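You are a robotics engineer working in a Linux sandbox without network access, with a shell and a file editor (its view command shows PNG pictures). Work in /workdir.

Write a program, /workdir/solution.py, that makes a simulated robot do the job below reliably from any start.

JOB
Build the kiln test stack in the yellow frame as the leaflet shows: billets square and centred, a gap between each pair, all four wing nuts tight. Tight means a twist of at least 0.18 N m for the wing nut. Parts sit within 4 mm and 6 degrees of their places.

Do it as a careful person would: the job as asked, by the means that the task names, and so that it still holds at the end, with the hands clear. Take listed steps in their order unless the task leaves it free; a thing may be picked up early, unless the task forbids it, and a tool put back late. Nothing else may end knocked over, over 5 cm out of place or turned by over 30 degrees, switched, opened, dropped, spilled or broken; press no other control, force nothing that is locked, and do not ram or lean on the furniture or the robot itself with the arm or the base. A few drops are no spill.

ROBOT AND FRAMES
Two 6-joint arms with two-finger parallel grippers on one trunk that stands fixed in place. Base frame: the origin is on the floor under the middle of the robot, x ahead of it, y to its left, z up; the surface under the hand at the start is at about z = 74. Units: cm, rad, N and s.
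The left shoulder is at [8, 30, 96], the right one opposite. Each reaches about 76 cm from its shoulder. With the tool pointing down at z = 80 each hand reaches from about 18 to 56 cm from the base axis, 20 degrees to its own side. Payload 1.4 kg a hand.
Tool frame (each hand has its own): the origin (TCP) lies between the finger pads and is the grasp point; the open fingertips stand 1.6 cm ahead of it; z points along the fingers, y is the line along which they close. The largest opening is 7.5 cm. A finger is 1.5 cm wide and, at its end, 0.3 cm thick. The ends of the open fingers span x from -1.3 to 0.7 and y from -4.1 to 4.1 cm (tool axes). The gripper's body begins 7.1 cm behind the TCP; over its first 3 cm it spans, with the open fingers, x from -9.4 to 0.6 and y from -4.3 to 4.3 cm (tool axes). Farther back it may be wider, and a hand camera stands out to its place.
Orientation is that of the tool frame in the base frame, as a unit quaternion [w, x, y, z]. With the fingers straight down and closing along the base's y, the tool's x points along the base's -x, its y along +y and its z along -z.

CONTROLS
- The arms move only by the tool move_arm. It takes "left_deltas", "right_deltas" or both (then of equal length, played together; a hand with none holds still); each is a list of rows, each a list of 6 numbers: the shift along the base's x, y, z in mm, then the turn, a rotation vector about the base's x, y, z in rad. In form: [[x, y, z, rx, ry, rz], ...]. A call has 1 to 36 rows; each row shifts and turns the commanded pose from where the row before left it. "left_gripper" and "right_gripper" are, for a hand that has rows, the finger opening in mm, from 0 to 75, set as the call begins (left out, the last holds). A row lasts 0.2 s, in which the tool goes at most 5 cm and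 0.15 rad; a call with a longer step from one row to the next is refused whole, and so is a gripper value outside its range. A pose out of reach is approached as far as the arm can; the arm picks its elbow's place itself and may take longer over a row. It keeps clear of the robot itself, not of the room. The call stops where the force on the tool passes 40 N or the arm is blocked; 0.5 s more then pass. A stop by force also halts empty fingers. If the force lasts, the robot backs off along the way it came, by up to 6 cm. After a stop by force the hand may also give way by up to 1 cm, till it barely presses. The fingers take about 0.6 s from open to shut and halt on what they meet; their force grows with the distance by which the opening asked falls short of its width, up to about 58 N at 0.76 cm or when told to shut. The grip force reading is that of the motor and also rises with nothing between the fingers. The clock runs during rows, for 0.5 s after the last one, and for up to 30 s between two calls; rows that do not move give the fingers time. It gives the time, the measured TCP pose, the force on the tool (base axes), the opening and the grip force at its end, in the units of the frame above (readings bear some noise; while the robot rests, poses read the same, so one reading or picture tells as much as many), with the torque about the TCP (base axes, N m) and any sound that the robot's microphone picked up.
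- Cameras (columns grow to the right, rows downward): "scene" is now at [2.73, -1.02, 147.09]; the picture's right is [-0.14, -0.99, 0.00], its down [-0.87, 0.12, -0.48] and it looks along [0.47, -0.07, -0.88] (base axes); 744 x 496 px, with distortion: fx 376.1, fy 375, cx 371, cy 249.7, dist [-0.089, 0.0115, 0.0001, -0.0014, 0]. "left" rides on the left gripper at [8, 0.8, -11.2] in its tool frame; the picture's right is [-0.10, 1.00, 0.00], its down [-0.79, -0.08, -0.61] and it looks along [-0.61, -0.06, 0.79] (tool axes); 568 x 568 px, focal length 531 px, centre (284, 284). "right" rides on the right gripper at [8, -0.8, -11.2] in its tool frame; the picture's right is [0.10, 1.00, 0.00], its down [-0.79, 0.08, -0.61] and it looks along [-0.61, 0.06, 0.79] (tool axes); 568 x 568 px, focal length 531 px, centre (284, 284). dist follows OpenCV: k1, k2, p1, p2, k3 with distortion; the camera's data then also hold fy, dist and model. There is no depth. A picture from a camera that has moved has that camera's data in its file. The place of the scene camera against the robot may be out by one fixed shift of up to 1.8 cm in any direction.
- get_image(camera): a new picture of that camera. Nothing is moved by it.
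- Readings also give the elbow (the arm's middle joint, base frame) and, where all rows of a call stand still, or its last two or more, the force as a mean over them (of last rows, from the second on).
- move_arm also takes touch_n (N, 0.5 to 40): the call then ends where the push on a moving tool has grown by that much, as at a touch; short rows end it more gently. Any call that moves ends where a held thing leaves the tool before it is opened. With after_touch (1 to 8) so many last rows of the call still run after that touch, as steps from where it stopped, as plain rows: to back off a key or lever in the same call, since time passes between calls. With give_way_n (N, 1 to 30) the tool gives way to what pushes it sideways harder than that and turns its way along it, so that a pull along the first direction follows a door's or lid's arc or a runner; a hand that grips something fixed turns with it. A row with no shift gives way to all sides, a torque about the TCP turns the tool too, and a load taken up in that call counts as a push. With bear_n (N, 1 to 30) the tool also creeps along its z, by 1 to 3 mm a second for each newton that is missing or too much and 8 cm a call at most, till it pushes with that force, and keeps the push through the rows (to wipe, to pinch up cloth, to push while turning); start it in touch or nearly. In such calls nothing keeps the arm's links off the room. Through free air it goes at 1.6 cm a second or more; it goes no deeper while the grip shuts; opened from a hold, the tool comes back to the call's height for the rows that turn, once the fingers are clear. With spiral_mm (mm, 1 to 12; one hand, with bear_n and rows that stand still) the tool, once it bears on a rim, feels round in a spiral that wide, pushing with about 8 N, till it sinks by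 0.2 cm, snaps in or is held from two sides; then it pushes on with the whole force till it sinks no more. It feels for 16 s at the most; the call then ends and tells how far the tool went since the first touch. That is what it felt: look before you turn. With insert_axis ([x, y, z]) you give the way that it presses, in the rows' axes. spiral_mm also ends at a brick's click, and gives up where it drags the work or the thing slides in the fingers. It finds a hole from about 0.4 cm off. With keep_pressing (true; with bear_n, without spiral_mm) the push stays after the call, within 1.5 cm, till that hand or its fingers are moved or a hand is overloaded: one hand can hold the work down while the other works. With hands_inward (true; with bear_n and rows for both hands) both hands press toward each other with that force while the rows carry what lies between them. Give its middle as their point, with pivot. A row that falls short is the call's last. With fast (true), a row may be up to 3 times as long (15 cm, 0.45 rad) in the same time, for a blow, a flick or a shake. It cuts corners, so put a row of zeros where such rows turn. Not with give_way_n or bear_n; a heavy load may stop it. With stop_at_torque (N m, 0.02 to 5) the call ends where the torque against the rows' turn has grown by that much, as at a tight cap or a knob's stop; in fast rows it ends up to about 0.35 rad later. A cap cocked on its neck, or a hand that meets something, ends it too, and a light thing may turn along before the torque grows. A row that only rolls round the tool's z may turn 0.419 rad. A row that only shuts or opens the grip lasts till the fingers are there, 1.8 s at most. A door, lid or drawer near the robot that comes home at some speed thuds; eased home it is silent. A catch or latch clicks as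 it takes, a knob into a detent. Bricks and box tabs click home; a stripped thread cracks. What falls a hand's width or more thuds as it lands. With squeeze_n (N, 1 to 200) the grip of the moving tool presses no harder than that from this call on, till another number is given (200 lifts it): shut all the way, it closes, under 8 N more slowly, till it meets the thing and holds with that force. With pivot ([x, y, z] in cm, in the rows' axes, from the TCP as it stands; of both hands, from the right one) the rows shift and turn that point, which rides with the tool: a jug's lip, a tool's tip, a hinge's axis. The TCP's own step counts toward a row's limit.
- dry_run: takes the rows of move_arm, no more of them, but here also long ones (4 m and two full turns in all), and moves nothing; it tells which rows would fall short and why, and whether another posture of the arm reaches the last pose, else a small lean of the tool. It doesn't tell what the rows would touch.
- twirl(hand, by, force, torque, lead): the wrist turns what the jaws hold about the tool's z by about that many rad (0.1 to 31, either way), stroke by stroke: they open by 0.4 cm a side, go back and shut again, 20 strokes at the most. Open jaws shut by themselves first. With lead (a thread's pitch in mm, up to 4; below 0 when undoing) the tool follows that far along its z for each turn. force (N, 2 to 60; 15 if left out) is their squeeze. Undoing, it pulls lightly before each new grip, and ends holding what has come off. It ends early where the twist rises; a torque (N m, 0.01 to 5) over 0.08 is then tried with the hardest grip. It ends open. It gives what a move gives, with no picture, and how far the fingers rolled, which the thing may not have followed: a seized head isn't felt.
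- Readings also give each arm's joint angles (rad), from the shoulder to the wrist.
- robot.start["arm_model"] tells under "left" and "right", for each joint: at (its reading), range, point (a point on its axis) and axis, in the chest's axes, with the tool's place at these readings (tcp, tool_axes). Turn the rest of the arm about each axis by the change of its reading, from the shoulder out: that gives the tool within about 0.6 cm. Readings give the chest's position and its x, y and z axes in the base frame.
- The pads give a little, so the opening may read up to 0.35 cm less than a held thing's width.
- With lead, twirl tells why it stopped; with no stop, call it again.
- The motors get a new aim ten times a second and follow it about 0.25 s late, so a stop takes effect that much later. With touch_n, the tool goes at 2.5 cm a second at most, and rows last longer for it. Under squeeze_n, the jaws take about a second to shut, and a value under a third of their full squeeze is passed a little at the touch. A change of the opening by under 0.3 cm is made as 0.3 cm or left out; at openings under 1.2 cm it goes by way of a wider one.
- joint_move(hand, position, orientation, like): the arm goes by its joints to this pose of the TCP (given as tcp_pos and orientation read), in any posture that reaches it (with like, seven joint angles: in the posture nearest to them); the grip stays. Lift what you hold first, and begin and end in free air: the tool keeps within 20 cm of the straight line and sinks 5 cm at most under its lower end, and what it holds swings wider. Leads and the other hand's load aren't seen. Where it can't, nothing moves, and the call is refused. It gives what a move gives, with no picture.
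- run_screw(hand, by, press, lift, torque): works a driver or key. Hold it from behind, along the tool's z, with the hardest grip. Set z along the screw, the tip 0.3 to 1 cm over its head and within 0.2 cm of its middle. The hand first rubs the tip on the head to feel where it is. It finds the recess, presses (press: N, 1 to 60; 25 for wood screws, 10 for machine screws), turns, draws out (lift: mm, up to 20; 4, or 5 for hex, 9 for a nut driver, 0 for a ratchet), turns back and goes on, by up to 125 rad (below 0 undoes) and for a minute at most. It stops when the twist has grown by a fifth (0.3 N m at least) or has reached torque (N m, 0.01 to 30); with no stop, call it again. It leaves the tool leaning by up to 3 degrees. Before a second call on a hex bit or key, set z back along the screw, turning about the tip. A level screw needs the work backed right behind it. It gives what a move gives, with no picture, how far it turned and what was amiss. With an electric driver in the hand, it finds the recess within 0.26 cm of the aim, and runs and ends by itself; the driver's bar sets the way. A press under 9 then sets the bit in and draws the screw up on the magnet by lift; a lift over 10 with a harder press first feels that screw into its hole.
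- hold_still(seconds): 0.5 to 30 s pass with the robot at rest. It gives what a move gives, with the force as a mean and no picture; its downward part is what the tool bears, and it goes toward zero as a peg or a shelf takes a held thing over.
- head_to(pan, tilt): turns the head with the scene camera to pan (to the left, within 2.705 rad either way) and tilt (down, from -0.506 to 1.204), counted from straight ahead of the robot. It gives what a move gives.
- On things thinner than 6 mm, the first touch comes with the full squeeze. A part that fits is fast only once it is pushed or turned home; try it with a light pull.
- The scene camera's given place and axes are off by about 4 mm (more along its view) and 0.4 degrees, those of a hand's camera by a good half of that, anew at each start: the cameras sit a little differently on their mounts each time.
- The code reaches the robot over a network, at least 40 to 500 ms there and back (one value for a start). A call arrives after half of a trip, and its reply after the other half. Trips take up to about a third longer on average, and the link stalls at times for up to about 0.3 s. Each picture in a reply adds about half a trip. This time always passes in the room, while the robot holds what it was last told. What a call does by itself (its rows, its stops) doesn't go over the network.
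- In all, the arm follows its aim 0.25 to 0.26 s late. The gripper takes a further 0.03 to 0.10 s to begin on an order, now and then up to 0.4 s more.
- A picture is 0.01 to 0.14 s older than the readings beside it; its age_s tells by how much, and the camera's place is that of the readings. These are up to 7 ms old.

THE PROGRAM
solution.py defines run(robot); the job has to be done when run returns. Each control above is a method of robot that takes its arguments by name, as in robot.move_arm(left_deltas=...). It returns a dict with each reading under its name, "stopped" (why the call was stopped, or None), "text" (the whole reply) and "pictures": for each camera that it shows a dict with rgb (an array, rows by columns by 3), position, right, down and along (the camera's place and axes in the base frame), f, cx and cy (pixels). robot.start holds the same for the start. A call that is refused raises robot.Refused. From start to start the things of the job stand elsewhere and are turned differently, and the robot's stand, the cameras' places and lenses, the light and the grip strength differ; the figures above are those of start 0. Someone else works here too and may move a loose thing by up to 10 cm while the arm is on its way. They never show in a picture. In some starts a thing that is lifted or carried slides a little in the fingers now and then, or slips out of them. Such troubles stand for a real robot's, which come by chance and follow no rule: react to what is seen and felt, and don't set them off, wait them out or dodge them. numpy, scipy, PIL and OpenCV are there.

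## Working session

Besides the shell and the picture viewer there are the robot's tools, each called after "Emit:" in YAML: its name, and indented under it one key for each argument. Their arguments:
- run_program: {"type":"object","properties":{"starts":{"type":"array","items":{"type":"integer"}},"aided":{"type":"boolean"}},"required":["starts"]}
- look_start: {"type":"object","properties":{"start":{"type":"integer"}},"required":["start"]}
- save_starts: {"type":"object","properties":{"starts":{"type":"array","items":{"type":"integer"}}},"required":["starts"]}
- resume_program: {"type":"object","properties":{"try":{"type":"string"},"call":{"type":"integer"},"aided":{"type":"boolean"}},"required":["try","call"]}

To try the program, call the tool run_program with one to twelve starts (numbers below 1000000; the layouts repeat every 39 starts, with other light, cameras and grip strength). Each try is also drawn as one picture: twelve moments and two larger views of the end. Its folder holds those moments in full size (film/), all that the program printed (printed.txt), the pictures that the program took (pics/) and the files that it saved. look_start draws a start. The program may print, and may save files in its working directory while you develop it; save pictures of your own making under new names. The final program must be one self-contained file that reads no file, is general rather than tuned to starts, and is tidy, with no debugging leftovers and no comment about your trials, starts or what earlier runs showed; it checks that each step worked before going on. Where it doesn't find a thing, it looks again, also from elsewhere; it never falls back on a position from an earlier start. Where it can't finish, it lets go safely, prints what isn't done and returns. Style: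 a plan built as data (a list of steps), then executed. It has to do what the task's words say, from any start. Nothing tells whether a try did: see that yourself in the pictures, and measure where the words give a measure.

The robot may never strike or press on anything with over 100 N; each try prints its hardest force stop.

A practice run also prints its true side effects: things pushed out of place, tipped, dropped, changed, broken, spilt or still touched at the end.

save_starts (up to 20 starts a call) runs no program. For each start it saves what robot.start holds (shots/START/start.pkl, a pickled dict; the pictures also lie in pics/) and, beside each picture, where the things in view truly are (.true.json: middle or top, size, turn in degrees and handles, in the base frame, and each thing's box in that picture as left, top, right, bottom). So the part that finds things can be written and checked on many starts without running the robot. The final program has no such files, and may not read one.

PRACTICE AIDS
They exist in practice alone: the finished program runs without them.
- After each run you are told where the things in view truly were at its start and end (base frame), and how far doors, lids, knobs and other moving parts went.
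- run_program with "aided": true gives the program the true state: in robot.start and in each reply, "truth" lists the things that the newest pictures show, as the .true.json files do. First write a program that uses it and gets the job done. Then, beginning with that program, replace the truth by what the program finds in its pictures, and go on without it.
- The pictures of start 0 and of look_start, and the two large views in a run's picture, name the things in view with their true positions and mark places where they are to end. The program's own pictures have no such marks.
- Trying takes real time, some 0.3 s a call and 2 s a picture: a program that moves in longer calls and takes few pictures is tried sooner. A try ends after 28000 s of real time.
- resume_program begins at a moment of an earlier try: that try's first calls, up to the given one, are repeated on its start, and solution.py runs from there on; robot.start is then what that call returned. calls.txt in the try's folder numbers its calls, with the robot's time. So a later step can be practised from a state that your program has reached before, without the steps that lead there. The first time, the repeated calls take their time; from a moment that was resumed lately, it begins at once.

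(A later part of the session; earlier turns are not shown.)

```bash
cd /workdir; cat src/e_arm.py
```

```text
# ---------------------------------------------------------------- the arms

JOINTS = [0, 1, 3, 4, 5, 6]
FRICTION = np.array([4, 11, 7, 5.5, 6.5, 5]) * 1e-3   # how far each moving joint trails its aim
STIFFNESS = np.array([80, 80, 80, 10, 10, 10])         # N m per rad
JERK = 0.0015                                          # how far off its aim a moved joint sticks
JOINT_SETS = np.array(list(itertools.product((0, 1), repeat=6)))[1:]
PARKED = np.array([-1.5, 0.08, 1.75, 1.32, 1.57, 0.0])
TIP = np.array([0.1, 0.0, 1.5])                        # middle of the fingers' ends, tool frame
SIGHT = np.array([-0.42, 0.0, 0.9])                    # where the hand's camera sees past the fingers
STRAIGHT_ELBOW = 0.5                                   # no plan stretches the arm farther
BALL = unit(np.array(list(itertools.product((-1.0, 0.0, 1.0), repeat=3))))

# What calibration finds out about an arm, with the spread expected beforehand.
ERRORS = {"offset": [0.035] * 6, "sag": [0.015] * 4, "play": [0.001],
          "base": [1.0, 1.0, 0.4, 0.01, 0.01, 0.012], "mount": [0.2, 0.15, 0.22, 0.004, 0.004, 0.004]}
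ERROR_AT = dict(zip(ERRORS, np.split(np.arange(23), np.cumsum([len(v) for v in ERRORS.values()])[:-1])))
PLAY = 0.0027


@functools.lru_cache(64)
def hand_spheres(opening):
    """Spheres (x, y, z, radius) that cover the hand, in the tool frame."""
    spheres = []
    finger = ((1.35, -0.35, 0.15), (0.7, -0.9, 0.2), (0.0, -1.5, 0.27), (-1.0, -2.4, 0.38), (-2.0, -3.3, 0.5),
              (-3.2, -5.0, 0.7), (-4.6, -8.7, 0.9), (-6.2, -8.4, 1.15))
    for side, (z, front, radius) in itertools.product((-1, 1), finger):
        back = 0.7 - radius
        for x in np.linspace(front, back, int((back - front) / (0.6 + 1.2 * radius)) + 2):
            spheres.append((x, side * (opening / 2 + radius + 0.03 * (1.5 - z)), z, radius))
    spheres += [(x, y, -7.9, 1.2) for x in np.linspace(-8.5, -0.4, 5) for y in np.linspace(-3.6, 3.6, 5)]
    spheres += [(-4.8, 0, z, 3.2) for z in (-10.5, -13.5, -16.5)] + [(-8.5, 0, -10, 2.0), (-8.5, 0, -16.5, 3.6)]
    spheres += [(x, 0, -11.6, 0.9) for x in np.arange(-1.0, 6.0, 1.2)] + [(7.6, y, -12, 1.9) for y in (-0.5, 0.5)]
    return np.array(spheres)


def hand_outlines(opening, sign):
    """Corner points of the convex pieces of the hand that its own camera sees."""
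    pieces = [[(0.65, 0, 1.5), (0.65, 0.27, 1.5), (-0.47, 0, 1.5), (-1.73, 0, 0.05), (0.65, 0.72, -0.95)],
              [(-1.73, 0, 0.05), (0.65, 0.72, -0.95), (-3.94, 0.15, -2.42), (-7, 0.25, -4), (0.8, 2.3, -5.9),
               (0.9, 2.35, -6.6), (0.7, 2.35, -8), (0.7, 0.4, -8), (-7, 0.3, -8)]]
    outlines = [(np.array(piece) + Y * opening / 2) * (1, side, 1) for piece in pieces for side in (-1, 1)]
    rack = [(x, sign * (opening / 2 - y), z) for x in (-1, 0.8) for y in (-2.3, 3.7) for z in (-6.35, -8)]
    rail = [(x, y, z) for x in (-1, 0.8) for y in (-4.6, 4.6) for z in (-7.35, -9)]
    return outlines + [np.array(rack), np.array(rail)]


class Arm:
    """One arm: its kinematics, what is known of their errors, and its moves."""

    def __init__(self, robot, side):
        self.robot, self.side, self.sign = robot, side, 1 if side == "left" else -1
        start = robot.start
        model = start["arm_model"][side]
        chest = pose(start["chest position"], Rotation.from_matrix(np.array(start["chest axes"]).T).as_matrix())
        self.zero = np.array(model["at"])[JOINTS]
        self.limits = np.array(model["range"])[JOINTS] + (0.05, -0.05)
        self.limits[2, 0] = STRAIGHT_ELBOW - 0.2
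        self.points = carry(chest, np.array(model["point"])[JOINTS])
        self.axes = unit(np.array(model["axis"])[JOINTS] @ chest[:3, :3].T)
        self.home = chest @ pose(model["tcp"], Rotation.from_matrix(np.array(model["tool_axes"]).T).as_matrix())
        self.screws = np.zeros((6, 4, 4))
        for screw, axis, point in zip(self.screws, self.axes, self.points):
            screw[:3, :3], screw[:3, 3] = cross_matrix(axis), np.cross(point, axis)
        self.reset_calibration()
        self.slack, self.play = np.zeros(6), 0.0
        self.held = self.grip = self.span = self.taken_at = None
        self.local = pose()
        self.q = None
        self.read(start)
        self.mount = inverse(self.nominal(self.q)) @ View(start["pictures"][side]).T

    # ---- kinematics

    def links(self, Q):
        angle = (np.asarray(Q) - self.zero)[..., None, None]
        steps = np.eye(4) + np.sin(angle) * self.screws + (1 - np.cos(angle)) * (self.screws @ self.screws)
        for i in range(1, 6):
            steps[..., i, :, :] = steps[..., i - 1, :, :] @ steps[..., i, :, :]
        return steps

    def nominal(self, Q):
        return self.links(Q)[..., 5, :, :] @ self.home

    def skeleton(self, Q):
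        """The tool pose, and a point and the axis of each joint."""
        links = self.links(Q)
        points = np.einsum("...ijk,ik->...ij", links[..., :3, :3], self.points) + links[..., :3, 3]
        return links[..., 5, :, :] @ self.home, points, np.einsum("...ijk,ik->...ij", links[..., :3, :3], self.axes)

    def jacobian(self, Q):
        T, points, axes = self.skeleton(Q)
        return np.concatenate([np.cross(axes, T[..., None, :3, 3] - points), axes], -1).swapaxes(-1, -2)

    def tool(self, Q=None, errors=None):
        """The true tool pose at these motor angles, by the calibration."""
        Q = self.q if Q is None else Q
        errors = self.errors if errors is None else errors
        T, points, axes = self.skeleton(Q)
        weight = T[..., :3, :] @ (-4.4, 0, -11, 1)
        load = (np.cross(weight[..., None, :] - points, -Z) * axes).sum(-1) / 30
        sag = np.r_[0, errors[ERROR_AT["sag"]], 0] * load
        play = np.r_[self.play * (PLAY + errors[ERROR_AT["play"]]), np.zeros(5)]
        about = pose(self.points[0])
        base = nudged(about, errors[ERROR_AT["base"]]) @ inverse(about)
        return self.local @ base @ self.nominal(Q + errors[ERROR_AT["offset"]] + sag - play)

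    def camera(self, q=None, errors=None):
        errors = self.errors if errors is None else errors
        return self.tool(q, errors) @ nudged(self.mount, errors[ERROR_AT["mount"]])

    def solve(self, targets, seed=None):
        """Motor angles for true tool poses, and which of them are within reach."""
        targets = np.asarray(targets)
        wanted = targets.reshape(-1, 4, 4)
        if seed is None:
            wrist = wanted[:, :3, :] @ (-4.4, 0, -17, 1) - self.points[0]
            bearing = np.arctan2(wrist[:, 1], wrist[:, 0])
            heading = np.arctan2(-wanted[:, 0, 1], wanted[:, 1, 1])
            Q = np.tile([0, 0.5, 1.4, 1.1, np.pi / 2, 0], (len(wanted), 1))
            Q[:, 0] = -self.sign * bearing
            Q[:, 5] = np.clip(self.sign * wrapped(heading - bearing), -2, 2)
        else:
            Q = np.broadcast_to(seed, (len(wanted), 6)).copy()
        scale = np.array([1, 1, 1, 20, 20, 20])
        miss, busy = np.zeros(len(Q)), np.arange(len(Q))
        for _ in range(25):
            T = self.tool(Q[busy])
            turns = Rotation.from_matrix(wanted[busy, :3, :3] @ T[:, :3, :3].swapaxes(1, 2)).as_rotvec()
            error = np.c_[wanted[busy, :3, 3] - T[:, :3, 3], turns] * scale
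            miss[busy] = np.linalg.norm(error, axis=1)
            going = miss[busy] > 0.002
            busy, error = busy[going], error[going]
            if not len(busy):
                break
            J = self.jacobian(Q[busy]) * scale[:, None]
            step = np.linalg.solve(J.swapaxes(1, 2) @ J + 0.3 * np.eye(6), J.swapaxes(1, 2) @ error[..., None])[..., 0]
            step /= np.maximum(np.abs(step).max(1, keepdims=True) / 0.4, 1)
            Q[busy] = np.clip(Q[busy] + step, *self.limits.T)
        return Q.reshape(*targets.shape[:-2], 6), (miss < 0.03).reshape(targets.shape[:-2])

    def spheres(self, Q, local, true=True):
        """Middles and radii of spheres given in the tool frame, and of some that cover the forearm."""
        T, points, _ = self.skeleton(Q)
        T = self.tool(Q) if true else T
        hand = local[:, :3] @ T[..., :3, :3].swapaxes(-1, -2) + T[..., None, :3, 3]
        share = np.linspace(0, 1, 6)[:, None]
        forearm = points[..., 2:3, :] * (1 - share) + points[..., 3:4, :] * share
        return np.concatenate([hand, forearm], -2), np.r_[local[:, 3], np.full(6, 4.5)]

    # ---- calibration

    def reset_calibration(self):
        self.errors, self.surprise = np.zeros(23), 0.0
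        self.doubt = np.diag(np.concatenate(list(ERRORS.values())) ** 2)

    def camera_jacobian(self, q=None):
        here = self.camera(q)
        return np.array([twist_between(here, self.camera(q, self.errors + 1e-4 * d)) for d in np.eye(23)]).T / 1e-4

    def learn(self, jacobian, prior, twist, covariance):
        """Kalman update from a fit that turned a prior into this twist and covariance."""
        gain = self.doubt @ jacobian.T @ np.linalg.inv(prior)
        self.errors = self.errors + gain @ twist
        self.doubt = self.doubt - gain @ (prior - covariance) @ gain.T

    def look(self):
        view = View(self.robot.get_image(camera=self.side)["pictures"][self.side])
        self.local = pose()
        view.T = self.camera()
        self.mask(view)
        return view

    def fit(self, view, things, free, screens, needed=0.65, thorough=False):
        """Fits the camera and the free things to a view, and learns from it if it fits well."""
        before = [(node, node.T) for node in (view, *free)]
        jacobian = self.camera_jacobian()
        prior = jacobian @ self.doubt @ jacobian.T + spread(0.04, 0.0012)
        fit = Fit([view], things, {view: prior, **free}, screens).best(*(14, 0.9) if thorough else (3, 0.8), *free)
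        support, points = fit.support(*free)
        twist = twist_between(before[0][1], view.T)
        surprise = twist @ np.linalg.solve(prior, twist)
        note("fit", self.side, [t.kind for t in things], support, points, surprise, twist)
        if support < needed or points < 25 or surprise > 80:
            for node, T in before:
                node.T = T
            return False
        self.local, self.surprise = pose(), surprise
        self.learn(jacobian, prior * max(1, surprise / 15), twist, fit.covariance[:6, :6])
        self.local = view.T @ inverse(self.camera())
        return True

    def mask(self, view):
        view.hidden[:] = 0
        for corners in hand_outlines(self.opening, self.sign):
            view.paint(view.hidden, carry(self.tool(), corners))
        view.hidden = widened(view.hidden, 3)
        view.edge_maps.clear()

    def hide_in(self, view):
        """Marks what this arm hides from the scene camera."""
        middles, radii = self.spheres(self.q, hand_spheres(self.opening))
        points = self.skeleton(self.q)[1]
        links = [(a + (b - a) * share, 4.2) for a, b in zip(points, points[1:5]) for share in np.linspace(0, 1, 9)]
        for middle, radius in [*zip(middles[:-6], radii + 0.5), *links]:
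            view.paint(view.hidden, middle + radius * BALL)

    def find_fingertips(self, view):
        """Learns how the camera sits on the hand from where it shows the fingertips."""
        at = ERROR_AT["mount"]
        view.hidden[:] = 0
        view.edge_maps.clear()
        view.T = before = nudged(self.mount, self.errors[at])
        prior = self.doubt[np.ix_(at, at)] + spread(0.03, 0.001)
        fit = Fit([view], [Thing("fingers", pose(), Fingertips(self.opening))], {view: prior}).search(3).refine()
        found = fit.support()[0] > 0.8
        if found:
            self.learn(np.eye(23)[at], prior, twist_between(before, view.T), fit.covariance)
        view.T = self.camera()
        self.mask(view)
        return found

    # ---- moving

    def read(self, reply):
        """Takes the joint angles from a reply, sharpened by its finer tool position."""
        w, x, y, z = reply[self.side + "_orientation"]
        tool = pose(reply[self.side + "_tcp_pos"], Rotation.from_quat([x, y, z, w]).as_matrix())
        q = np.array(reply[self.side + "_joint angles"])[JOINTS]
        scale = np.array([1 / 0.008] * 3 + [1 / 0.0007] * 3)
        rows = np.vstack([self.jacobian(q) * scale[:, None], np.eye(6) / 0.0005])
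        q = q + np.linalg.lstsq(rows, np.r_[twist_between(self.nominal(q), tool) * scale, np.zeros(6)], rcond=None)[0]
        if self.q is not None:
            self.play = float(np.clip(self.play + (q[0] - self.q[0]) / PLAY, -1, 1))
        self.q, self.reply = q, reply
        self.opening = reply[self.side + "_width"]
        self.force, self.torque = np.array(reply[self.side + "_force"]), np.array(reply[self.side + "_ft_torque"])
        if self.held:
            self.held.T = self.tool() @ self.grip

    def send(self, aims, opening=None, **options):
        """Plays motor aims as rows of the commanded tool pose. Tells whether all of them ran."""
        poses = self.nominal(np.vstack([self.q + self.slack, aims]))
        rows = []
        for a, b in zip(poses, poses[1:]):
            twist = twist_between(a, b)
            parts = int(max(norm(twist[:3]) / 4.8, norm(twist[3:]) / 0.145)) + 1
            rows += [(twist * (10, 10, 10, 1, 1, 1) / parts).tolist()] * parts
        if opening is not None:
            options[self.side + "_gripper"] = float(np.clip(10 * opening, 0, 75))
        for i in range(0, len(rows), 36):
            reply = self.robot.move_arm(**{self.side + "_deltas": rows[i:i + 36]}, **options)
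            self.read(reply)
            if self.held:
                check(self.opening > self.span - 0.7, "the %s slipped out of the fingers" % self.held.kind)
            if reply["stopped"] or "out of reach" in reply["text"]:
                return False
        return True

    def follow(self, path, touching=False, wait=0, **options):
        """Follows motor angles, each joint's aim leading by what friction holds it back.

        In touch with something, the lead that the push takes is kept in mind too."""
        path = np.atleast_2d(path)
        start, slack, aims = self.q, self.slack, []
        way, since = np.zeros(6), start.copy()
        for q in path:
            moving = np.abs(q - since) > 0.0008
            way = np.where(moving, np.sign(q - since), way)
            if not aims and len(path) > 1:
                first = np.sign(path[:4][-1] - start) * (np.abs(path[:4][-1] - start) > 0.002)
                aims.append(start + np.where(first != 0, 0.8 * first * FRICTION, slack))
            since = np.where(moving, q, since)
            aims.append(q + np.where(way != 0, way * FRICTION, slack))
        done = self.send([start + slack] * wait + aims, **options)
        lead = aims[-1] - self.q
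        if not done:
            line = np.vstack([np.linspace(a, b, 10) for a, b in zip([start + slack] + aims, aims)])
            apart = np.linalg.norm((self.nominal(line) - self.nominal(self.q))[:, :3, 3], axis=1)
            self.slack = (line[apart.argmin()] - self.q) * ("row's line" in self.reply["text"])
        elif touching:
            self.slack = lead
        else:
            followed = (way != 0) & (np.abs(self.q - start) > 0.0015)
            lead = np.clip(lead, -1.4 * FRICTION, 1.4 * FRICTION)
            self.slack = np.where(followed, (lead + way * FRICTION) / 2, np.clip(lead, -FRICTION, FRICTION))
        return done

    def glide(self, corners, speed=4.0, **options):
        """Goes through motor angles in straight joint moves, easing out and in."""
        corners = np.vstack([self.q, corners])
        self.local = pose()
        path = []
        for a, b in zip(corners, corners[1:]):
            T = self.nominal(a + (b - a) * np.linspace(0, 1, 5)[:, None])
            twists = np.array([twist_between(u, v) for u, v in zip(T, T[1:])])
            length = max(np.linalg.norm(twists[:, :3], axis=1).sum(), 30 * np.linalg.norm(twists[:, 3:], axis=1).sum())
            path.append(a + (b - a) * eased(length, speed)[:, None])
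        return self.follow(np.vstack(path), **options)

    def line(self, target, speed=1.5, **options):
        """Moves the tool straight to a true pose, as far as that is within reach."""
        here = self.tool()
        twist = twist_between(here, target)
        shares = eased(max(norm(twist[:3]), 25 * norm(twist[3:])), speed)
        path, reached = self.solve([nudged(here, twist * share) for share in shares], self.q)
        path = path[np.logical_and.accumulate(reached)]
        return bool(len(path)) and self.follow(path, **options) and bool(reached.all())

    def settle(self, target, within=0.08, points=(TIP,), depth=1.0, tries=6):
        """Creeps till some points of the tool are where the target pose has them.

        The joints move in small jerks, so only those that are worth it are moved."""
        weights = np.array([1, 1, depth])
        for attempt in range(tries + 1):
            here, J = self.tool(), self.jacobian(self.q)
            offsets = (carry(target, points) - carry(here, points)) * weights
            tilt = twist_between(here, target)[3:]
            miss = max(np.linalg.norm(offsets, axis=1).max(), 3 * norm(tilt))
            if miss < within or attempt == tries or norm(self.force) > 18:
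                break
            levers = carry(here, points) - here[:3, 3]
            rows = np.vstack([((J[:3].T + np.cross(J[3:].T, lever)) * weights).T for lever in levers] + [3 * J[3:]])
            error = np.r_[offsets.ravel(), 3 * tilt]
            steps = [np.linalg.lstsq(np.vstack([rows * chosen, np.eye(6)]), np.r_[error, np.zeros(6)], rcond=None)[0]
                     for chosen in JOINT_SETS]
            costs = [norm(error - rows @ step) ** 2 + norm(rows * chosen * JERK) ** 2 for step, chosen in zip(steps, JOINT_SETS)]
            self.follow(self.q + steps[int(np.argmin(costs))])
        note("settle", attempt, miss)
        return miss

    def set_fingers(self, opening, squeeze=200):
        self.send([self.q + self.slack], opening, squeeze_n=squeeze)

    def relax(self):
        """Stops pushing on what the hand touches."""
        self.send([self.q])
        self.slack = np.zeros(6)

    def feel_in(self, way):
        """Bears on a rim and feels round till the held thing sinks along the way."""
        way = self.nominal(self.q)[:3, :3] @ self.tool()[:3, :3].T @ way
        self.send([self.q + self.slack] * 2, bear_n=8, spiral_mm=3, insert_axis=way.tolist())
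        self.slack = -self.jacobian(self.q).T @ np.r_[self.force / 100, self.torque] / STIFFNESS

    def is_parked(self):
        return np.abs(self.q - PARKED).max() < 0.1

    def hold(self, thing):
        self.held, self.grip, self.span = thing, inverse(self.tool()) @ thing.T, self.opening


def eased(length, speed):
    """Shares of a way, row by row, that start and end slowly."""
    count = int(1.5 * length / speed) + (3 if length > 0.5 else 1)
    share = np.arange(1, count + 1) / count
    return share * share * (3 - 2 * share)
```

```bash
cd /workdir; cat src/f_room.py
```

```text
# ---------------------------------------------------------------- keeping clear

PLATFORM = (-9, -44, 80), (14.2, 44, 89.6)
# The robot's platform, mast and shoulders, with the distance that its controller keeps from them.
BODY = Thing("body", pose(), Shape(boxes=[((-11, -45.5, 76), (17.05, 45.5, 89.6)), ((-9, -8, 80), (7, 8, 160))]
                                   + [block(10.8, 4.5, 89, 104, 8, side * 30) for side in (-1, 1)]))


def part_spheres(thing):
    """Spheres that fill a part, in its own frame."""
    if thing.kind == "nut":
        return np.array([(0, 0, 0.7, 0.9), (-1.4, 0, 1.5, 0.7), (1.4, 0, 1.5, 0.7)])
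    half = thing.shape.boxes[0, 1]
    radius = half.min()
    across = np.linspace(-1, 1, 3 if half[1:].max() > 2 else 2)[:, None] * (half[1:] - radius)
    return np.array([(x, y, z, radius) for x in np.linspace(-1, 1, 15) * (half[0] - 0.7 * radius) for y, z in across])


def clearance(middles, radii, things, table=True):
    """The least gap between each set of spheres and the things."""
    gap = (middles[..., 2] - radii - TABLE).min(-1) if table else np.full(middles.shape[:-2], 10.0)
    low, high = middles.reshape(-1, 3).min(0) - 8, middles.reshape(-1, 3).max(0) + 8
    for thing in things:
        solids = thing.shape.solids
        corners = carry(thing.T, list(itertools.product(*zip(solids[:, 0].min(0), solids[:, 1].max(0)))))
        if (corners.max(0) > low).all() and (corners.min(0) < high).all():
            reach = radii[:, None] + 3
            near = ((middles > corners.min(0) - reach) & (middles < corners.max(0) + reach)).all(-1)
            gaps = np.full(near.shape, 3.0)
            gaps[near] = thing.distance(middles[near]) - np.broadcast_to(radii, near.shape)[near]
            gap = np.minimum(gap, gaps.min(-1))
    return np.minimum(gap, 3.0)


def arm_clearance(arm, Q, things, opening=None, load=None, table=True):
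    """The least gap of the arm at each posture; load is a part and its pose in the tool."""
    local = hand_spheres(arm.opening if opening is None else opening)
    if load:
        spheres = part_spheres(load[0])
        local = np.vstack([local, np.c_[carry(load[1], spheres[:, :3]), spheres[:, 3]]])
    body_gap = clearance(*arm.spheres(Q, local, true=False), [BODY], table=False)
    return np.minimum(clearance(*arm.spheres(Q, local), things, table), np.maximum(body_gap, 4 * body_gap - 1.2))


def route(arm, goal, things, margin=1.8, opening=None):
    """Postures through which the arm gets to the goal clear of all things, or None."""
    load = (arm.held, arm.grip) if arm.held else None

    def gaps(Q):
        return arm_clearance(arm, Q, things, opening, load)

    ends = np.array([arm.q, goal])
    end_gaps, end_places = gaps(ends), arm.tool(ends)[:, :3, 3]

    def free(a, b):
        Q = a + (b - a) * np.linspace(0, 1, int(np.abs(b - a).max() / 0.03) + 3)[:, None]
        travel = np.linalg.norm(arm.tool(Q)[:, None, :3, 3] - end_places, axis=2)
        needed = np.minimum(margin, (end_gaps - 0.15 + margin / 12 * travel).min(1))
        return all((gaps(Q[i::3]) >= needed[i::3]).all() for i in (1, 2, 0))

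    if free(*ends):
        return [goal]
    random = np.random.default_rng(0)
    share = random.uniform(-0.1, 1.1, (500, 1))
    stops = ends[0] + (ends[1] - ends[0]) * np.clip(share + random.normal(0, 0.15, (500, 6)), 0, 1)
    detours = random.normal((0, -0.6, 0, -0.5, 0, 0), (0.6, 0.7, 0.8, 0.7, 0.3, 0.6), (500, 6))
    stops += detours * random.uniform(0.1, 0.7, (500, 1))
    lifted, reached = arm.solve([raised(T, up) for T in arm.tool(ends) for up in (3, 6, 10, 14)], np.repeat(ends, 4, 0))
    stops = np.clip(np.vstack([stops, lifted[reached]]), *arm.limits.T)
    T = arm.tool(stops)
    stops = stops[(stops[:, 2] > STRAIGHT_ELBOW) & (T[:, 2, 2] < -0.45) & (T[:, 2, 3] < 108) & (gaps(stops) > margin)]

    def length(a, b):
        return np.linalg.norm((a - b) * (1, 1, 0.8, 0.6, 0.5, 0.4), axis=-1)

    stops = stops[np.argsort(length(stops, ends[0]) + length(stops, ends[1]))][:150]
    leaving, arriving = [], []
    for stop in stops:
        leaves, arrives = free(ends[0], stop), free(stop, goal)
        if leaves and arrives:
            return [stop, goal]
        pairs = [(stop, other) for other in arriving[:4] if leaves] + [(other, stop) for other in leaving[:4] if arrives]
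        for a, b in pairs:
            if free(a, b):
                return [a, b, goal]
        if leaves or arrives:
            (leaving if leaves else arriving).append(stop)
    return None
```

```bash
cd /workdir; cat src/g_scene.py
```

```text
# ---------------------------------------------------------------- the room

COUNTS = {"red": 2, "green": 2, "blue": 2, "sticker": 4, "bar": 2, "nut": 4}


class Room:
    """What is known of the things, kept up to date from the cameras. The frame is the datum."""

    def __init__(self, robot):
        self.robot = robot
        self.arms = [Arm(robot, side) for side in ("left", "right")]
        self.frame = self.leaflet = self.table = None
        self.parts = []
        self.blanks = []        # spots that were tried in vain
        self.last_seen = []     # where the part that was missed last had been
        self.top_billets = None     # the kind and places of the pair that was trued up last
        self.setbacks = 0       # failed attempts at the present step
        self.random = np.random.default_rng(0)
        self.scene_error = np.zeros(6)
        self.head, self.turned = robot.start["head pan, tilt"], 0.0

    def things(self, *but):
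        known = [self.frame, self.leaflet, *self.parts]
        return [thing for thing in known if thing and thing not in but]

    def landmarks(self):
        """What a hand's camera goes by: the frame, and the clamp bars once they hide it."""
        return [self.frame] + [part for part in self.parts if part.kind == "bar" and part.placed]

    def loose(self, kind):
        return [part for part in self.parts if part.kind == kind and not part.placed]

    def placed_at(self, kind, goal):
        near = [part for part in self.parts if part.kind == kind and part.placed and norm(part.T[:3, 3] - goal[:3, 3]) < 2.5]
        return near[0] if near else None

    def missing(self, kind):
        return max(0, COUNTS[kind] - sum(part.kind == kind for part in self.parts))

    def forget(self, part):
        self.parts.remove(part)
        self.last_seen = [part.T[:3, 3]]

    def dismiss(self, part):
        self.forget(part)
        self.blanks.append(part.T[:3, 3])

    def variety(self, count=None):
        """Chance costs that grow with the setbacks, so that a step is tried in other ways."""
        return self.random.uniform(0, 0.8 * min(self.setbacks, 5), count)

    # ---- moving among the things

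    def go(self, arm, goal, opening=None):
        """Takes an arm to a posture by a free way, with the other one parked."""
        for other in self.arms:
            if other is not arm:
                self.park(other)
        self.travel(arm, goal, opening)

    def travel(self, arm, goal, opening=None):
        widest = max(arm.opening, opening or 0)
        for margin in (1.8, 0.9, 0.4):
            way = route(arm, goal, self.things(arm.held), margin, widest)
            if way:
                return check(arm.glide(way, opening=opening), "the arm was stopped on its way")
        raise Trouble("no free way for the arm")

    def park(self, arm):
        if not arm.is_parked():
            self.travel(arm, PARKED)

    # ---- the scene camera

    def scene(self, turned=0.0):
        """A view from the head with the arms out of the way, its pose put right by the frame."""
        for arm in self.arms:
            self.park(arm)
        if turned != self.turned:
            self.robot.head_to(pan=self.head[0] + turned, tilt=self.head[1])
            self.turned = turned
        view = View(self.robot.get_image(camera="scene")["pictures"]["scene"])
        given = view.T
        view.T = nudged(given, self.scene_error)
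        for arm in self.arms:
            arm.hide_in(view)
        view.paint(view.hidden, np.array(list(itertools.product(*np.linspace(*PLATFORM, 9).T[:2], [PLATFORM[1][2]]))))
        if self.frame:
            frame, free = self.frame, {view: spread(0.3, 0.004)}
        else:
            _, x, y, yaw = candidates(view, "frame", TABLE + 1, (42, 0, 40), 1, np.arange(-0.8, 0.81, 0.1))[0]
            frame = Thing("frame", flat(x, y, TABLE, yaw))
            free = {frame: sliding(frame, 1.5, 1.5, 0.08), view: spread((0, 0, 0.8), 0.007)}
        fit = Fit([view], [frame], free, self.parts, spacing=3).search().refine()
        note("scene", fit.support())
        if fit.support()[0] > 0.5:
            self.frame, self.scene_error = frame, twist_between(given, view.T)
        else:
            view.T = nudged(given, self.scene_error)
        return view

    def in_sight(self, view, part, share=0.7):
        points = carry(part.T, part_spheres(part)[:, :3])
        shown = view.shows(points, 8)
        for thing in self.things(part):
            shown &= ~thing.covers(view.T[:3, 3], points, 0.3)
        return shown.mean() > share

    def is_kept(self, view, part):
        """Whether a part stays known as it is: it is on the stack, or hidden, or shows where it was."""
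        if not (part.fallen or lies_low(part.T)) or not self.in_sight(view, part):
            return True
        if part.fallen or part.kind == "nut" or self.in_sight(view, part, 0.99):
            return False
        fit = Fit([view], [part], {part: sliding(part, 0.5, 0.4, 0.03)}, self.things(), spacing=3).search().refine()
        note("kept", part.kind, fit.support(), part.T[:2, 3])
        return fit.support()[0] > 0.75

    def survey(self):
        """Finds the parts on the table anew, turning the head where some don't show. Gives the views."""
        views, known = [], [hub_of(nut) for nut in self.loose("nut")]

        def nuts():
            spots = [spot for view in views for spot in TablePlan(view, self.things(), self.table).spots()]
            return self.nuts_at([(score * (1 + 2 * any(norm(at - old) < 1.5 for old in known)), at) for score, at in spots])

        for turned in (0, 0.45, -0.45):
            view = self.scene(turned)
            if not turned:
                self.parts = [part for part in self.parts if self.is_kept(view, part)]
            if self.frame:
                views.append(view)
                self.leaflet = self.leaflet or find_leaflet(view, self.frame)
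                self.table = self.table or TablePlan(view, self.things())
                self.search(view, [flat_guesses], self.frame.T[:3, 3] + 10 * X, 70, 0.6)
                if sum(map(self.missing, COUNTS)) == len(nuts()):
                    break
        check(views, "the frame isn't in sight")
        for view in views if self.setbacks else ():
            self.search(view, [fallen_guesses], (self.last_seen + [self.frame.T[:3, 3]])[0], 35, 0.62)
        self.parts += nuts()
        note("survey", [(p.kind, p.T[:2, 3].round(1), round(np.degrees(yaw_of(p.T)))) for p in self.parts if not p.placed], view=view, things=self.parts)
        return views

    def search(self, view, guessers, place, radius, needed):
        """Adds the missing long parts that a view shows around a place with the needed support, and gives them."""
        before = self.parts
        guesses = [guess for kind in COUNTS if kind != "nut" and self.missing(kind) for guesser in guessers
                   for guess in guesser(view, kind, 7 if radius > 10 else 2, self.things(), (*place[:2], radius))]
        for _, support, part in sorted(guesses, key=lambda guess: -guess[0]):
            margin = np.array([-1, 1.2]) if support > 0.78 else 2       # a dark gap beside the table looks like a bar
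            on_table = self.table.on_table(carry(part.T, [(-9, 0, 0), (0, 0, 0), (9, 0, 0)]), margin).sum() >= 2
            vague = [nut for nut in self.parts if nut.shape is NUT_ANY_WAY]
            plausible = support > needed and on_table and self.missing(part.kind) and not has_other_paint(view, part)
            if plausible and not overlaps(part, self.things(*vague)):
                self.parts = [other for other in self.parts if not (other in vague and overlaps(part, [other]))] + [part]
        return [part for part in self.parts if part not in before]

    def nuts_at(self, spots):
        nuts = []
        spots = [(score * 0.35 ** sum(norm((place - blank)[:2]) < 2.5 for blank in self.blanks), place) for score, place in spots]
        for score, place in sorted(spots, key=lambda spot: -spot[0]):
            apart = all(thing.distance(place) > 0.6 for thing in self.things() + nuts)
            near = min(norm((place - arm.points[0])[:2]) for arm in self.arms) < 66
            if score > 1.3 * 0.75 ** self.setbacks and apart and near and len(nuts) < self.missing("nut"):
                nuts.append(Thing("nut", flat(*place[:2], TABLE), NUT_ANY_WAY))
        return nuts

    def oversee(self, parts):
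        """Measures from the head where parts lie on the stack. Tells whether they all show."""
        view, found = self.scene(), True
        for part in parts:
            before = part.T
            fit = Fit([view], [part], {part: sliding(part, 0.5, 0.3, 0.02)}, self.things(), spacing=2).search().refine()
            note("overseen", part.kind, fit.support(), twist_between(before, part.T), view=view, things=[self.frame, part])
            if fit.support()[0] < 0.5:
                part.T, found = before, False
        return found

    # ---- the hand cameras

    def calibrate(self, arm, count=6):
        """Looks at the frame from the postures that tell most about the arm's errors, till enough views agree."""
        random = np.random.default_rng(1)
        tools = []
        for yaw, pitch, roll, z, dx, dy in random.uniform((-0.6, -0.2, -0.3, 97, -4, -4), (1.9, 0.55, 0.3, 101, 4, 4), (300, 6)):
            R = turn(-Z * arm.sign * yaw) @ turn(-Y * pitch) @ turn(X * roll) @ DOWN
            eye, sight = R @ arm.mount[:3, 3], R @ SIGHT
            aim = self.frame.T[:3, 3] + (dx, dy, 4)
            tools.append(pose(aim + sight * (z + eye[2] - aim[2]) / sight[2] - eye, R))
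        Q, reached = arm.solve(tools)
        free = (arm_clearance(arm, Q, self.things()) > 2.9) & (arm.tool(Q)[:, 0, 3] > 20)
        Q = Q[reached & free & (Q[:, 2] > STRAIGHT_ELBOW)][:40]
        jacobians = [arm.camera_jacobian(q) for q in Q]
        good = 0
        for _ in range(3 * count):
            gains = [np.linalg.slogdet(J @ arm.doubt @ J.T + spread(0.08, 0.003))[1] for J in jacobians]
            best = int(np.argmax(gains - 0.8 * np.linalg.norm(Q - arm.q, axis=1) - 9 * (np.abs(Q - arm.q).max(1) < 0.1)))
            self.go(arm, Q[best], (4.0, 7.5, 1.5)[good % 3])
            view = arm.look()
            if good < 3:
                arm.find_fingertips(view)
            good += arm.fit(view, [self.frame], {}, self.parts, 0.7, good < 3)
            if arm.surprise > 20:
                arm.reset_calibration()
                good = 0
            if good == count:
                return
        raise Trouble("the %s hand's camera doesn't make out the frame" % arm.side)

    def look(self, arm):
        """A view from the hand, its pose put right by the frame where that shows."""
        view = arm.look()
        if sum(len(Edges(view, thing, self.things()).points) for thing in self.landmarks()) > 80:
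            arm.fit(view, self.landmarks(), {}, self.parts)
        if arm.held:
            arm.held.T = arm.tool() @ arm.grip
        return view

    def find_again(self, arm, part, needed=0.65):
        """Measures a part that rests on a level support. Tells whether it is about where it was."""
        view = self.look(arm)
        if part.kind == "nut":
            doubt = sliding(part, 0.3, 0.3, 0.1) + rocking(part)
        elif part.fallen:
            doubt = tumbling(part, view.T[:3, 3], 0.25)
        else:
            doubt = sliding(part, 0.8, 0.5, 0.04) + spread((0, 0, 0.6), 0.01) * (is_strip(part) and not lies_low(part.T))
        found = arm.fit(view, [part], {part: doubt}, self.things(), needed) and not has_other_paint(view, part)
        note("found", part.kind, found, part.T[:3, 3], np.degrees(yaw_of(part.T)), view=view, things=[self.frame, part])
        return found

    def confirm(self, arm, part):
        if not self.find_again(arm, part):
            self.dismiss(part)
            raise Trouble("the %s isn't where it was" % part.kind)

    def see_held(self, arm):
        """Measures how the held part sits in the fingers, unless they hide it."""
        if is_pinch(arm.held, inverse(arm.grip)):
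            return
        view, part = self.look(arm), arm.held
        expected, results = part.T, []
        closing = arm.tool()[:3, 1]
        ahead = unit(np.cross(closing, Z))
        axes = np.kron(np.eye(2), np.array([ahead, closing, np.cross(ahead, closing)]).T)
        skew = spinning(part, 0.12) * (part.kind == "nut")
        for along, up, angle, starts, handicap in ((0.18, 0.18, 0.04, 1, 0), (0.25, 0.6, 0.2, 6, 0.03), (2.0, 0.3, 0.1, 6, 0.17)):
            part.T = expected
            prior = axes @ spread((along, 0.06, up), (0.02, angle, 0.015)) @ axes.T + skew
            fit = Fit([view], [part], {part: prior}, self.things(), spacing=6).best(starts, 0.8)
            if slide_to_hole(view, part):
                fit = Fit([view], [part], {part: prior}, self.things(), spacing=6).best(1, 0.8)
            note("held", part.kind, fit.support(), axes.T @ twist_between(expected, part.T), view=view, things=[self.frame, part])
            results.append((fit.support()[0] - handicap, fit.support()[0], part.T))
            if results[-1][0] > 0.75:
                break
        _, support, seen = max(results, key=lambda result: result[0])
        part.T = seen if support > 0.58 else expected
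        check(support > 0.58, "the %s doesn't show in the fingers" % part.kind)
        arm.hold(part)
```

```bash
cd /workdir; cat src/h_parts.py
```

```text
# ---------------------------------------------------------------- billets, stickers and bars

HOVER = 4.5
HALF_TURN = flat(0, 0, 0, np.pi)
# How far a part may seem to be off its place. The higher a billet lies, the less sure that measure is.
LEEWAY = {"red": 0.27, "green": 0.23, "blue": 0.2, "sticker": 0.4, "bar": 0.4}


def grips_of(part):
    """Tool poses in a part's frame with the hand facing along its x, and what each costs."""
    grips, costs, height = [], [], height_of(part)
    for pitch, back, lift in itertools.product((-0.15, 0, 0.15, 0.3, 0.42, 0.54, 0.66),
                                               (-3, -1.5, 0, 1.2, 2.2, 3.3, 4.4, 5.5, 7, 8.6), (0.3, 0.8)):
        low = height / 2 - 1.5 + lift / 2 if is_on_edge(part) else lift - height * (0.5 if is_strip(part) else 0.4)
        R = turn(-Y * pitch) @ DOWN
        grips.append(pose((-back - 0.8 * np.sin(pitch), 0, low + TIP[2] * np.cos(pitch) + 0.6 * abs(np.sin(pitch))), R))
        x, _, z = carry(inverse(grips[-1]), (-ROD_X - 0.2 if is_strip(part) else -9.6, 0, height / 2))
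        blind_end = (8 - x) / (11.2 + z) < 0.21
        costs.append(0.06 * back ** 2 + 3 * (pitch - 0.2) ** 2 + 2.5 * (lift - 0.3) + 3 * blind_end)
    return np.array(grips), np.array(costs)


def bearing_of(arm, T):
    return np.arctan2(*(T[:3, 3] - arm.points[0])[1::-1])


def tightness(arm, Q):
    """A cost for postures near the ends of the joints' ranges."""
    room = np.minimum(Q - arm.limits[:, 0], arm.limits[:, 1] - Q)
    room[..., 2] = np.minimum(room[..., 2], Q[..., 2] - STRAIGHT_ELBOW)
    return (10 * np.maximum(0.2 - room, 0)).sum(-1)


def access(room, arm, part, tools, rise, openings, spare=0.0, table=False):
    """For tool poses at a part: the cost of coming down to each from above, and the best opening."""
    heights = np.linspace(0, rise, max(3, int(rise / 2.5) + 1))
    Q, reached = arm.solve([[raised(T, height) for height in heights] for T in tools])
    reached = reached.all(1) & (Q[..., 2] > STRAIGHT_ELBOW + spare).all(1)
    costs = np.full((len(openings), len(tools)), np.inf)
    if reached.any():
        for i, opening in enumerate(openings):
            gap = arm_clearance(arm, Q[reached], room.things(part), opening, table=table).min(1)
            cost = tightness(arm, Q[reached]).max(1) + 4 * np.maximum(0.5 - gap, 0) + 0.5 * i
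            costs[i, reached] = np.where(gap > -0.05, cost, np.inf)
    return costs.min(0) + room.variety(len(tools)), np.array(openings)[costs.argmin(0)]


def pick_options(room, arm, part):
    """For each grip its cost at the part, the opening, and the way round that the part is taken."""
    grips, _ = grips_of(part)
    openings = width_of(part) + np.array([1.7, 1.1, 0.7])
    options = [access(room, arm, part, part.T @ way @ grips, HOVER, openings, 0.12, part.fallen) for way in (pose(), HALF_TURN)]
    costs, openings = np.array(options).swapaxes(0, 1)
    way = costs.argmin(0)
    crossing = 0.1 * max(0, arm.sign * (room.frame.T[1, 3] - part.T[1, 3]))
    return costs.min(0) + crossing, openings[way, np.arange(len(grips))], way


def entry_height(part, goal):
    """How far above its goal a part is clear of the rods, or of what lies on the table."""
    if lies_low(goal):
        return HOVER
    return TABLE + ROD_TOP + HEIGHT[part.kind] / 2 - goal[2, 3] + 1.2


def place_options(room, arm, part, goal, grips):
    rise, opening = entry_height(part, goal), width_of(part) + 0.8
    costs = np.array([access(room, arm, part, goal @ way @ grips, rise, [opening])[0] for way in (pose(), HALF_TURN)])
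    return costs.min(0), costs.argmin(0)


class Move:
    """How one arm takes a part and lays it down at a goal."""

    def __init__(self, cost, arm, part, grip, opening, goal):
        self.cost, self.arm, self.part, self.grip, self.opening, self.goal = cost, arm, part, grip, opening, goal


def plan_move(room, part, goal, picks, reach=5.6):
    """The best move of a part to a goal, or None; reach is how far from its middle it may be held."""
    grips, grip_costs = grips_of(part)
    moves = []
    for arm, (costs, openings, ways) in picks.items():
        usable = np.flatnonzero(np.isfinite(costs) & (np.abs(grips[:, 0, 3]) < reach + 0.6))
        if len(usable):
            place_costs, place_ways = place_options(room, arm, part, goal, grips[usable])
            total = (costs + grip_costs)[usable] + place_costs + 0.5 * arm.is_parked()
            i, best = total.argmin(), usable[total.argmin()]
            flip = HALF_TURN if ways[best] else pose()
            end = goal @ HALF_TURN if ways[best] != place_ways[i] else goal
            moves.append(Move(total[i], arm, part, flip @ grips[best], openings[best], end))
    return cheapest(moves)


def cheapest(plans):
    return min((plan for plan in plans if plan and np.isfinite(plan.cost)), key=lambda plan: plan.cost, default=None)


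def all_picks(room, part):
    return {arm: pick_options(room, arm, part) for arm in room.arms}


def datum(part):
    """The pose from which grips are reckoned: the fingers close level on a nut that has rolled."""
    return spun(part.T, np.cross(Z, part.T[:3, 2])) if part.kind == "nut" and not is_upright(part) else part.T


def is_pinch(part, grip):
    """Whether a grip holds a nut across its hub, not by the ends of its wings."""
    return part.kind == "nut" and abs(grip[0, 1]) < 0.5


def reach_down(arm, tool, level):
    """Lowers the fingers till they just touch a surface, to get at a wing that lies on it."""
    tool = raised(tool, level - lowest_of(tool, FINGER_ENDS))
    arm.line(raised(tool, 0.7))
    arm.settle(arm.tool(dipped(arm, arm.solve(tool, arm.q)[0], -0.7)), 0.15, depth=0.2, tries=2)
    dip(arm, lowest_of(arm.tool(), FINGER_ENDS) - level + 0.1)
    note("reached", twist_between(tool, arm.tool()), arm.force)


def pick(room, move):
    arm, part = move.arm, move.part
    room.go(arm, arm.solve(raised(datum(part) @ move.grip, HOVER))[0], move.opening)
    room.confirm(arm, part)
    tool = datum(part) @ move.grip
    gap = arm_clearance(arm, arm.solve([tool], arm.q)[0], room.things(part), move.opening, table=False)
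    check(gap > -0.25, "there is no room for the fingers at the %s" % part.kind)
    above = shifted(tool, 1.6 * Z if part.kind == "nut" else (min(height_of(part), 3) + 0.3) * part.T[:3, 2])
    arm.line(above)
    width, leeway = (1.55, 0.75) if is_pinch(part, move.grip) else (width_of(part), 0.5)
    arm.settle(above, 0.3 * (move.opening - width), depth=0.3, tries=3)
    if part.kind == "nut" and not is_upright(part):
        level = lowest_of(part.T, NUT_CORNERS)
        reach_down(arm, tool, level)
        check(lowest_of(arm.tool(), FINGER_ENDS) < level + 0.6 + 0.15 * room.setbacks, "the fingers met something")
    else:
        arm.line(tool)
        check(arm.tool()[2, 3] < tool[2, 3] + 0.7, "the fingers met something")
        arm.settle(tool, 0.17, tries=2)
    arm.set_fingers(0)
    note("closed", arm.opening, arm.force)
    check(abs(arm.opening - width) < leeway, "the fingers missed the %s" % part.kind)
    part.placed = False
    closing = arm.tool()[:3, 1]
    part.T = shifted(part.T, closing * (closing @ (arm.tool()[:3, 3] - part.T[:3, 3])))
    arm.hold(part)
    arm.taken_at = arm.tool()
    check(arm.line(raised(arm.tool(), HOVER - 1)), "the %s didn't come up" % part.kind)
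    room.see_held(arm)


def tool_for(arm, goal):
    """The tool pose that has the held part at a goal. A nut's skew in the fingers is of no account."""
    by_wings = arm.held.kind == "nut" and not is_pinch(arm.held, inverse(arm.grip))
    return goal @ inverse(spun(arm.grip, Y) if by_wings else arm.grip)


def ends_of(arm):
    """Where the rods enter the held part, or like points on a billet, in the tool frame."""
    if arm.held.kind == "nut":
        return arm.grip[None, :3, 3]
    return carry(arm.grip, [(end * ROD_X, 0, -HEIGHT[arm.held.kind] / 2) for end in (-1, 1)])


def let_go(arm, rest, rise):
    """Opens the fingers, which leaves the held part at the pose rest, and draws the hand up."""
    part, arm.held = arm.held, None
    part.T = rest
    arm.set_fingers(width_of(part) + 0.9)
    arm.line(raised(arm.tool(), rise), 2.5)


def lay_down(room, arm, goal, within):
    part = arm.held
    rise = entry_height(part, goal)
    Q, reached = arm.solve(raised(tool_for(arm, goal), rise))
    check(reached, "the place is out of reach with this grip")
    room.go(arm, Q)
    room.see_held(arm)
    check(arm.line(raised(tool_for(arm, goal), 1.2), 2), "the %s met something" % part.kind)
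    room.see_held(arm)
    arm.settle(raised(tool_for(arm, goal), 0.5), within, ends_of(arm), depth=0.3)
    arm.line(raised(tool_for(arm, goal), -0.05))
    note("down", twist_between(goal, part.T), arm.force)
    let_go(arm, goal, min(rise, 6))


def dipped(arm, q, depth):
    """The posture that is lower by a turn of the shoulder alone."""
    return q - np.eye(6)[1] * depth / arm.jacobian(q)[2, 1]


class HoleSearch:
    """Weighs, tap by tap, how far a strip's holes may truly be from where the camera puts them."""

    HOLES = np.array([(-ROD_X, 0, 0), (ROD_X, 0, 0)])

    def __init__(self, entry, random):
        self.entry = entry
        self.errors = random.normal(0, 0.11, (800, 1, 2)) + random.normal(0, 0.05, (800, 1, 1)) * ((0, -1), (0, 1))
        self.weights = np.ones(len(self.errors))

    def chances(self, offsets):
        return 0.9 * np.exp(-(np.linalg.norm(offsets + self.errors, axis=-1) / 0.15) ** 4)

    def aim(self):
        """The pose over the rods at which both holes are likeliest to go in."""
        options = np.vstack([np.zeros((1, 2, 2)), -self.errors[:200 * (self.weights != 1).any()]])
        best = max(options, key=lambda offsets: self.weights @ self.chances(offsets).prod(1))
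        return self.entry @ flat(*best.mean(0), 0, (best[1, 1] - best[0, 1]) / (2 * ROD_X))

    def tapped(self, T, entered):
        chances = self.chances((carry(inverse(self.entry) @ T, self.HOLES) - self.HOLES)[:, :2])
        self.weights *= np.where(entered, chances + 0.05, 1 - chances).prod(1)


def hover_over(room, arm, goal, looks):
    """Brings the held part to where a dip of the shoulder alone takes it down to the goal."""
    for _ in range(max(1, looks)):
        if looks:
            room.see_held(arm)
        before = arm.q
        above = arm.tool(dipped(arm, arm.solve(tool_for(arm, goal), arm.q)[0], -0.5))
        arm.settle(above, 0.07, ends_of(arm), depth=0.25, tries=6 if looks else 4)
        if np.abs(arm.q - before).max() < 0.01:
            break


def dip(arm, depth):
    arm.follow([dipped(arm, arm.q, depth * share) for share in eased(abs(depth), 0.3)], touching=depth > 0)


def heights_over(arm, T):
    """How far the held strip's ends are above where they would be at this pose."""
    return carry(arm.tool(), ends_of(arm))[:, 2] + HEIGHT[arm.held.kind] / 2 - T[2, 3]


def find_rods(room, arm, search):
    """Taps the held strip on the rods till both of its holes have gone past the search's entry."""
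    part, entry = arm.held, search.entry
    for tap in range(18):
        hover_over(room, arm, search.aim(), 0 if tap % 4 else 3)
        dip(arm, part.T[2, 3] - entry[2, 3] + 0.85)
        note("dipped", twist_between(entry, part.T), arm.force)
        if part.T[2, 3] < entry[2, 3] - 0.2:
            room.see_held(arm)
        heights = heights_over(arm, entry)
        note("heights", heights, twist_between(entry, part.T))
        through = heights.max() < -0.28
        search.tapped(part.T, through | (heights < -0.45))
        if through:
            return
        dip(arm, heights.min() - 0.6)
    raise Trouble("the %s's holes don't find the rods" % part.kind)


def thread_on(room, arm, goal):
    """Lowers a sticker or bar over its two rods. It may catch again on the shoulders where their threads end."""
    part = arm.held
    rise = entry_height(part, goal)
    Q, reached = arm.solve(raised(tool_for(arm, goal), rise))
    check(reached, "the rods are out of reach with this grip")
    room.go(arm, Q)
    search = HoleSearch(raised(goal, rise - 1.2), room.random)
    find_rods(room, arm, search)
    shoulder = search.entry = raised(search.entry, -THREAD)
    for _ in range(6):
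        arm.line(raised(tool_for(arm, goal), 0.1), 1.5, touch_n=22)
        note("down", twist_between(goal, part.T), arm.force)
        if part.T[2, 3] < goal[2, 3] + 1.5 and heights_over(arm, shoulder).max() < -0.45:
            return let_go(arm, goal, min(rise, 6))
        arm.relax()
        room.see_held(arm)
        heights = heights_over(arm, shoulder)
        note("hung", heights)
        if heights.max() > -0.45:
            search.tapped(part.T, heights < -0.45)
            dip(arm, heights.min() - 0.6)
            find_rods(room, arm, search)
    raise Trouble("the %s sticks on the rods" % part.kind)


def sits_at(part, goal):
    offset, angle = part.T[:3, 3] - goal[:3, 3], abs(wrapped(yaw_of(part.T) - yaw_of(goal), np.pi))
    note("placed", part.kind, offset, np.degrees(angle))
    if is_strip(part):
        offset[:2] *= (0.5, 1)      # the camera is least sure along it, where the rods hold it anyway
    return norm(offset[:2]) < LEEWAY[part.kind] and abs(offset[2]) < 0.45 and angle < 0.04


def stack_part(room, kind, goal):
    """Brings a part of this kind to its place in the stack."""
    for _ in range(8):
        if room.placed_at(kind, goal):
            return
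        parts = room.loose(kind)
        check(parts, "no loose %s is in sight" % kind)
        picks = {part: all_picks(room, part) for part in [part for part in parts if not lies_low(part.T)] or parts}
        move = cheapest([plan_move(room, part, goal, options) for part, options in picks.items()])
        if not move:
            bring_nearer(room, picks, goal)
            continue
        arm, part = move.arm, move.part
        note("move", kind, arm.side, move.cost, part.T[:2, 3], move.grip[:3, 3], np.arccos(-move.grip[2, 2]), move.opening)
        pick(room, move)
        if is_strip(part):
            thread_on(room, arm, move.goal)
        else:
            lay_down(room, arm, move.goal, 0.1)
        if not (room.find_again(arm, part) or room.oversee([part])):
            room.forget(part)
            raise Trouble("the %s isn't where it was laid" % kind)
        part.placed = sits_at(part, goal)
        if part.placed and is_strip(part):
            part.T = move.goal
    raise Trouble("the %s can't be brought to its place" % kind)


def true_up(room, kind, *goals):
    """Checks a pair of billets from above. One that is off its place is laid anew, allowing for the hand camera's error."""
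    aims = list(goals)
    for _ in range(5):
        for aim in aims:
            stack_part(room, kind, aim)
        parts = [room.placed_at(kind, goal) for goal in goals]
        believed = [part.T[:3, 3] for part in parts]
        room.oversee(parts)
        astray = [i for i, part in enumerate(parts) if not sits_at(part, goals[i])]
        if not astray:
            room.top_billets = kind, *goals
            return
        i = astray[0]
        aims[i] = shifted(goals[i], np.clip(believed[i] - parts[i].T[:3, 3], -0.2, 0.2))
        parts[i].placed = False
    raise Trouble("the %s billets don't lie square and centred" % kind)
```

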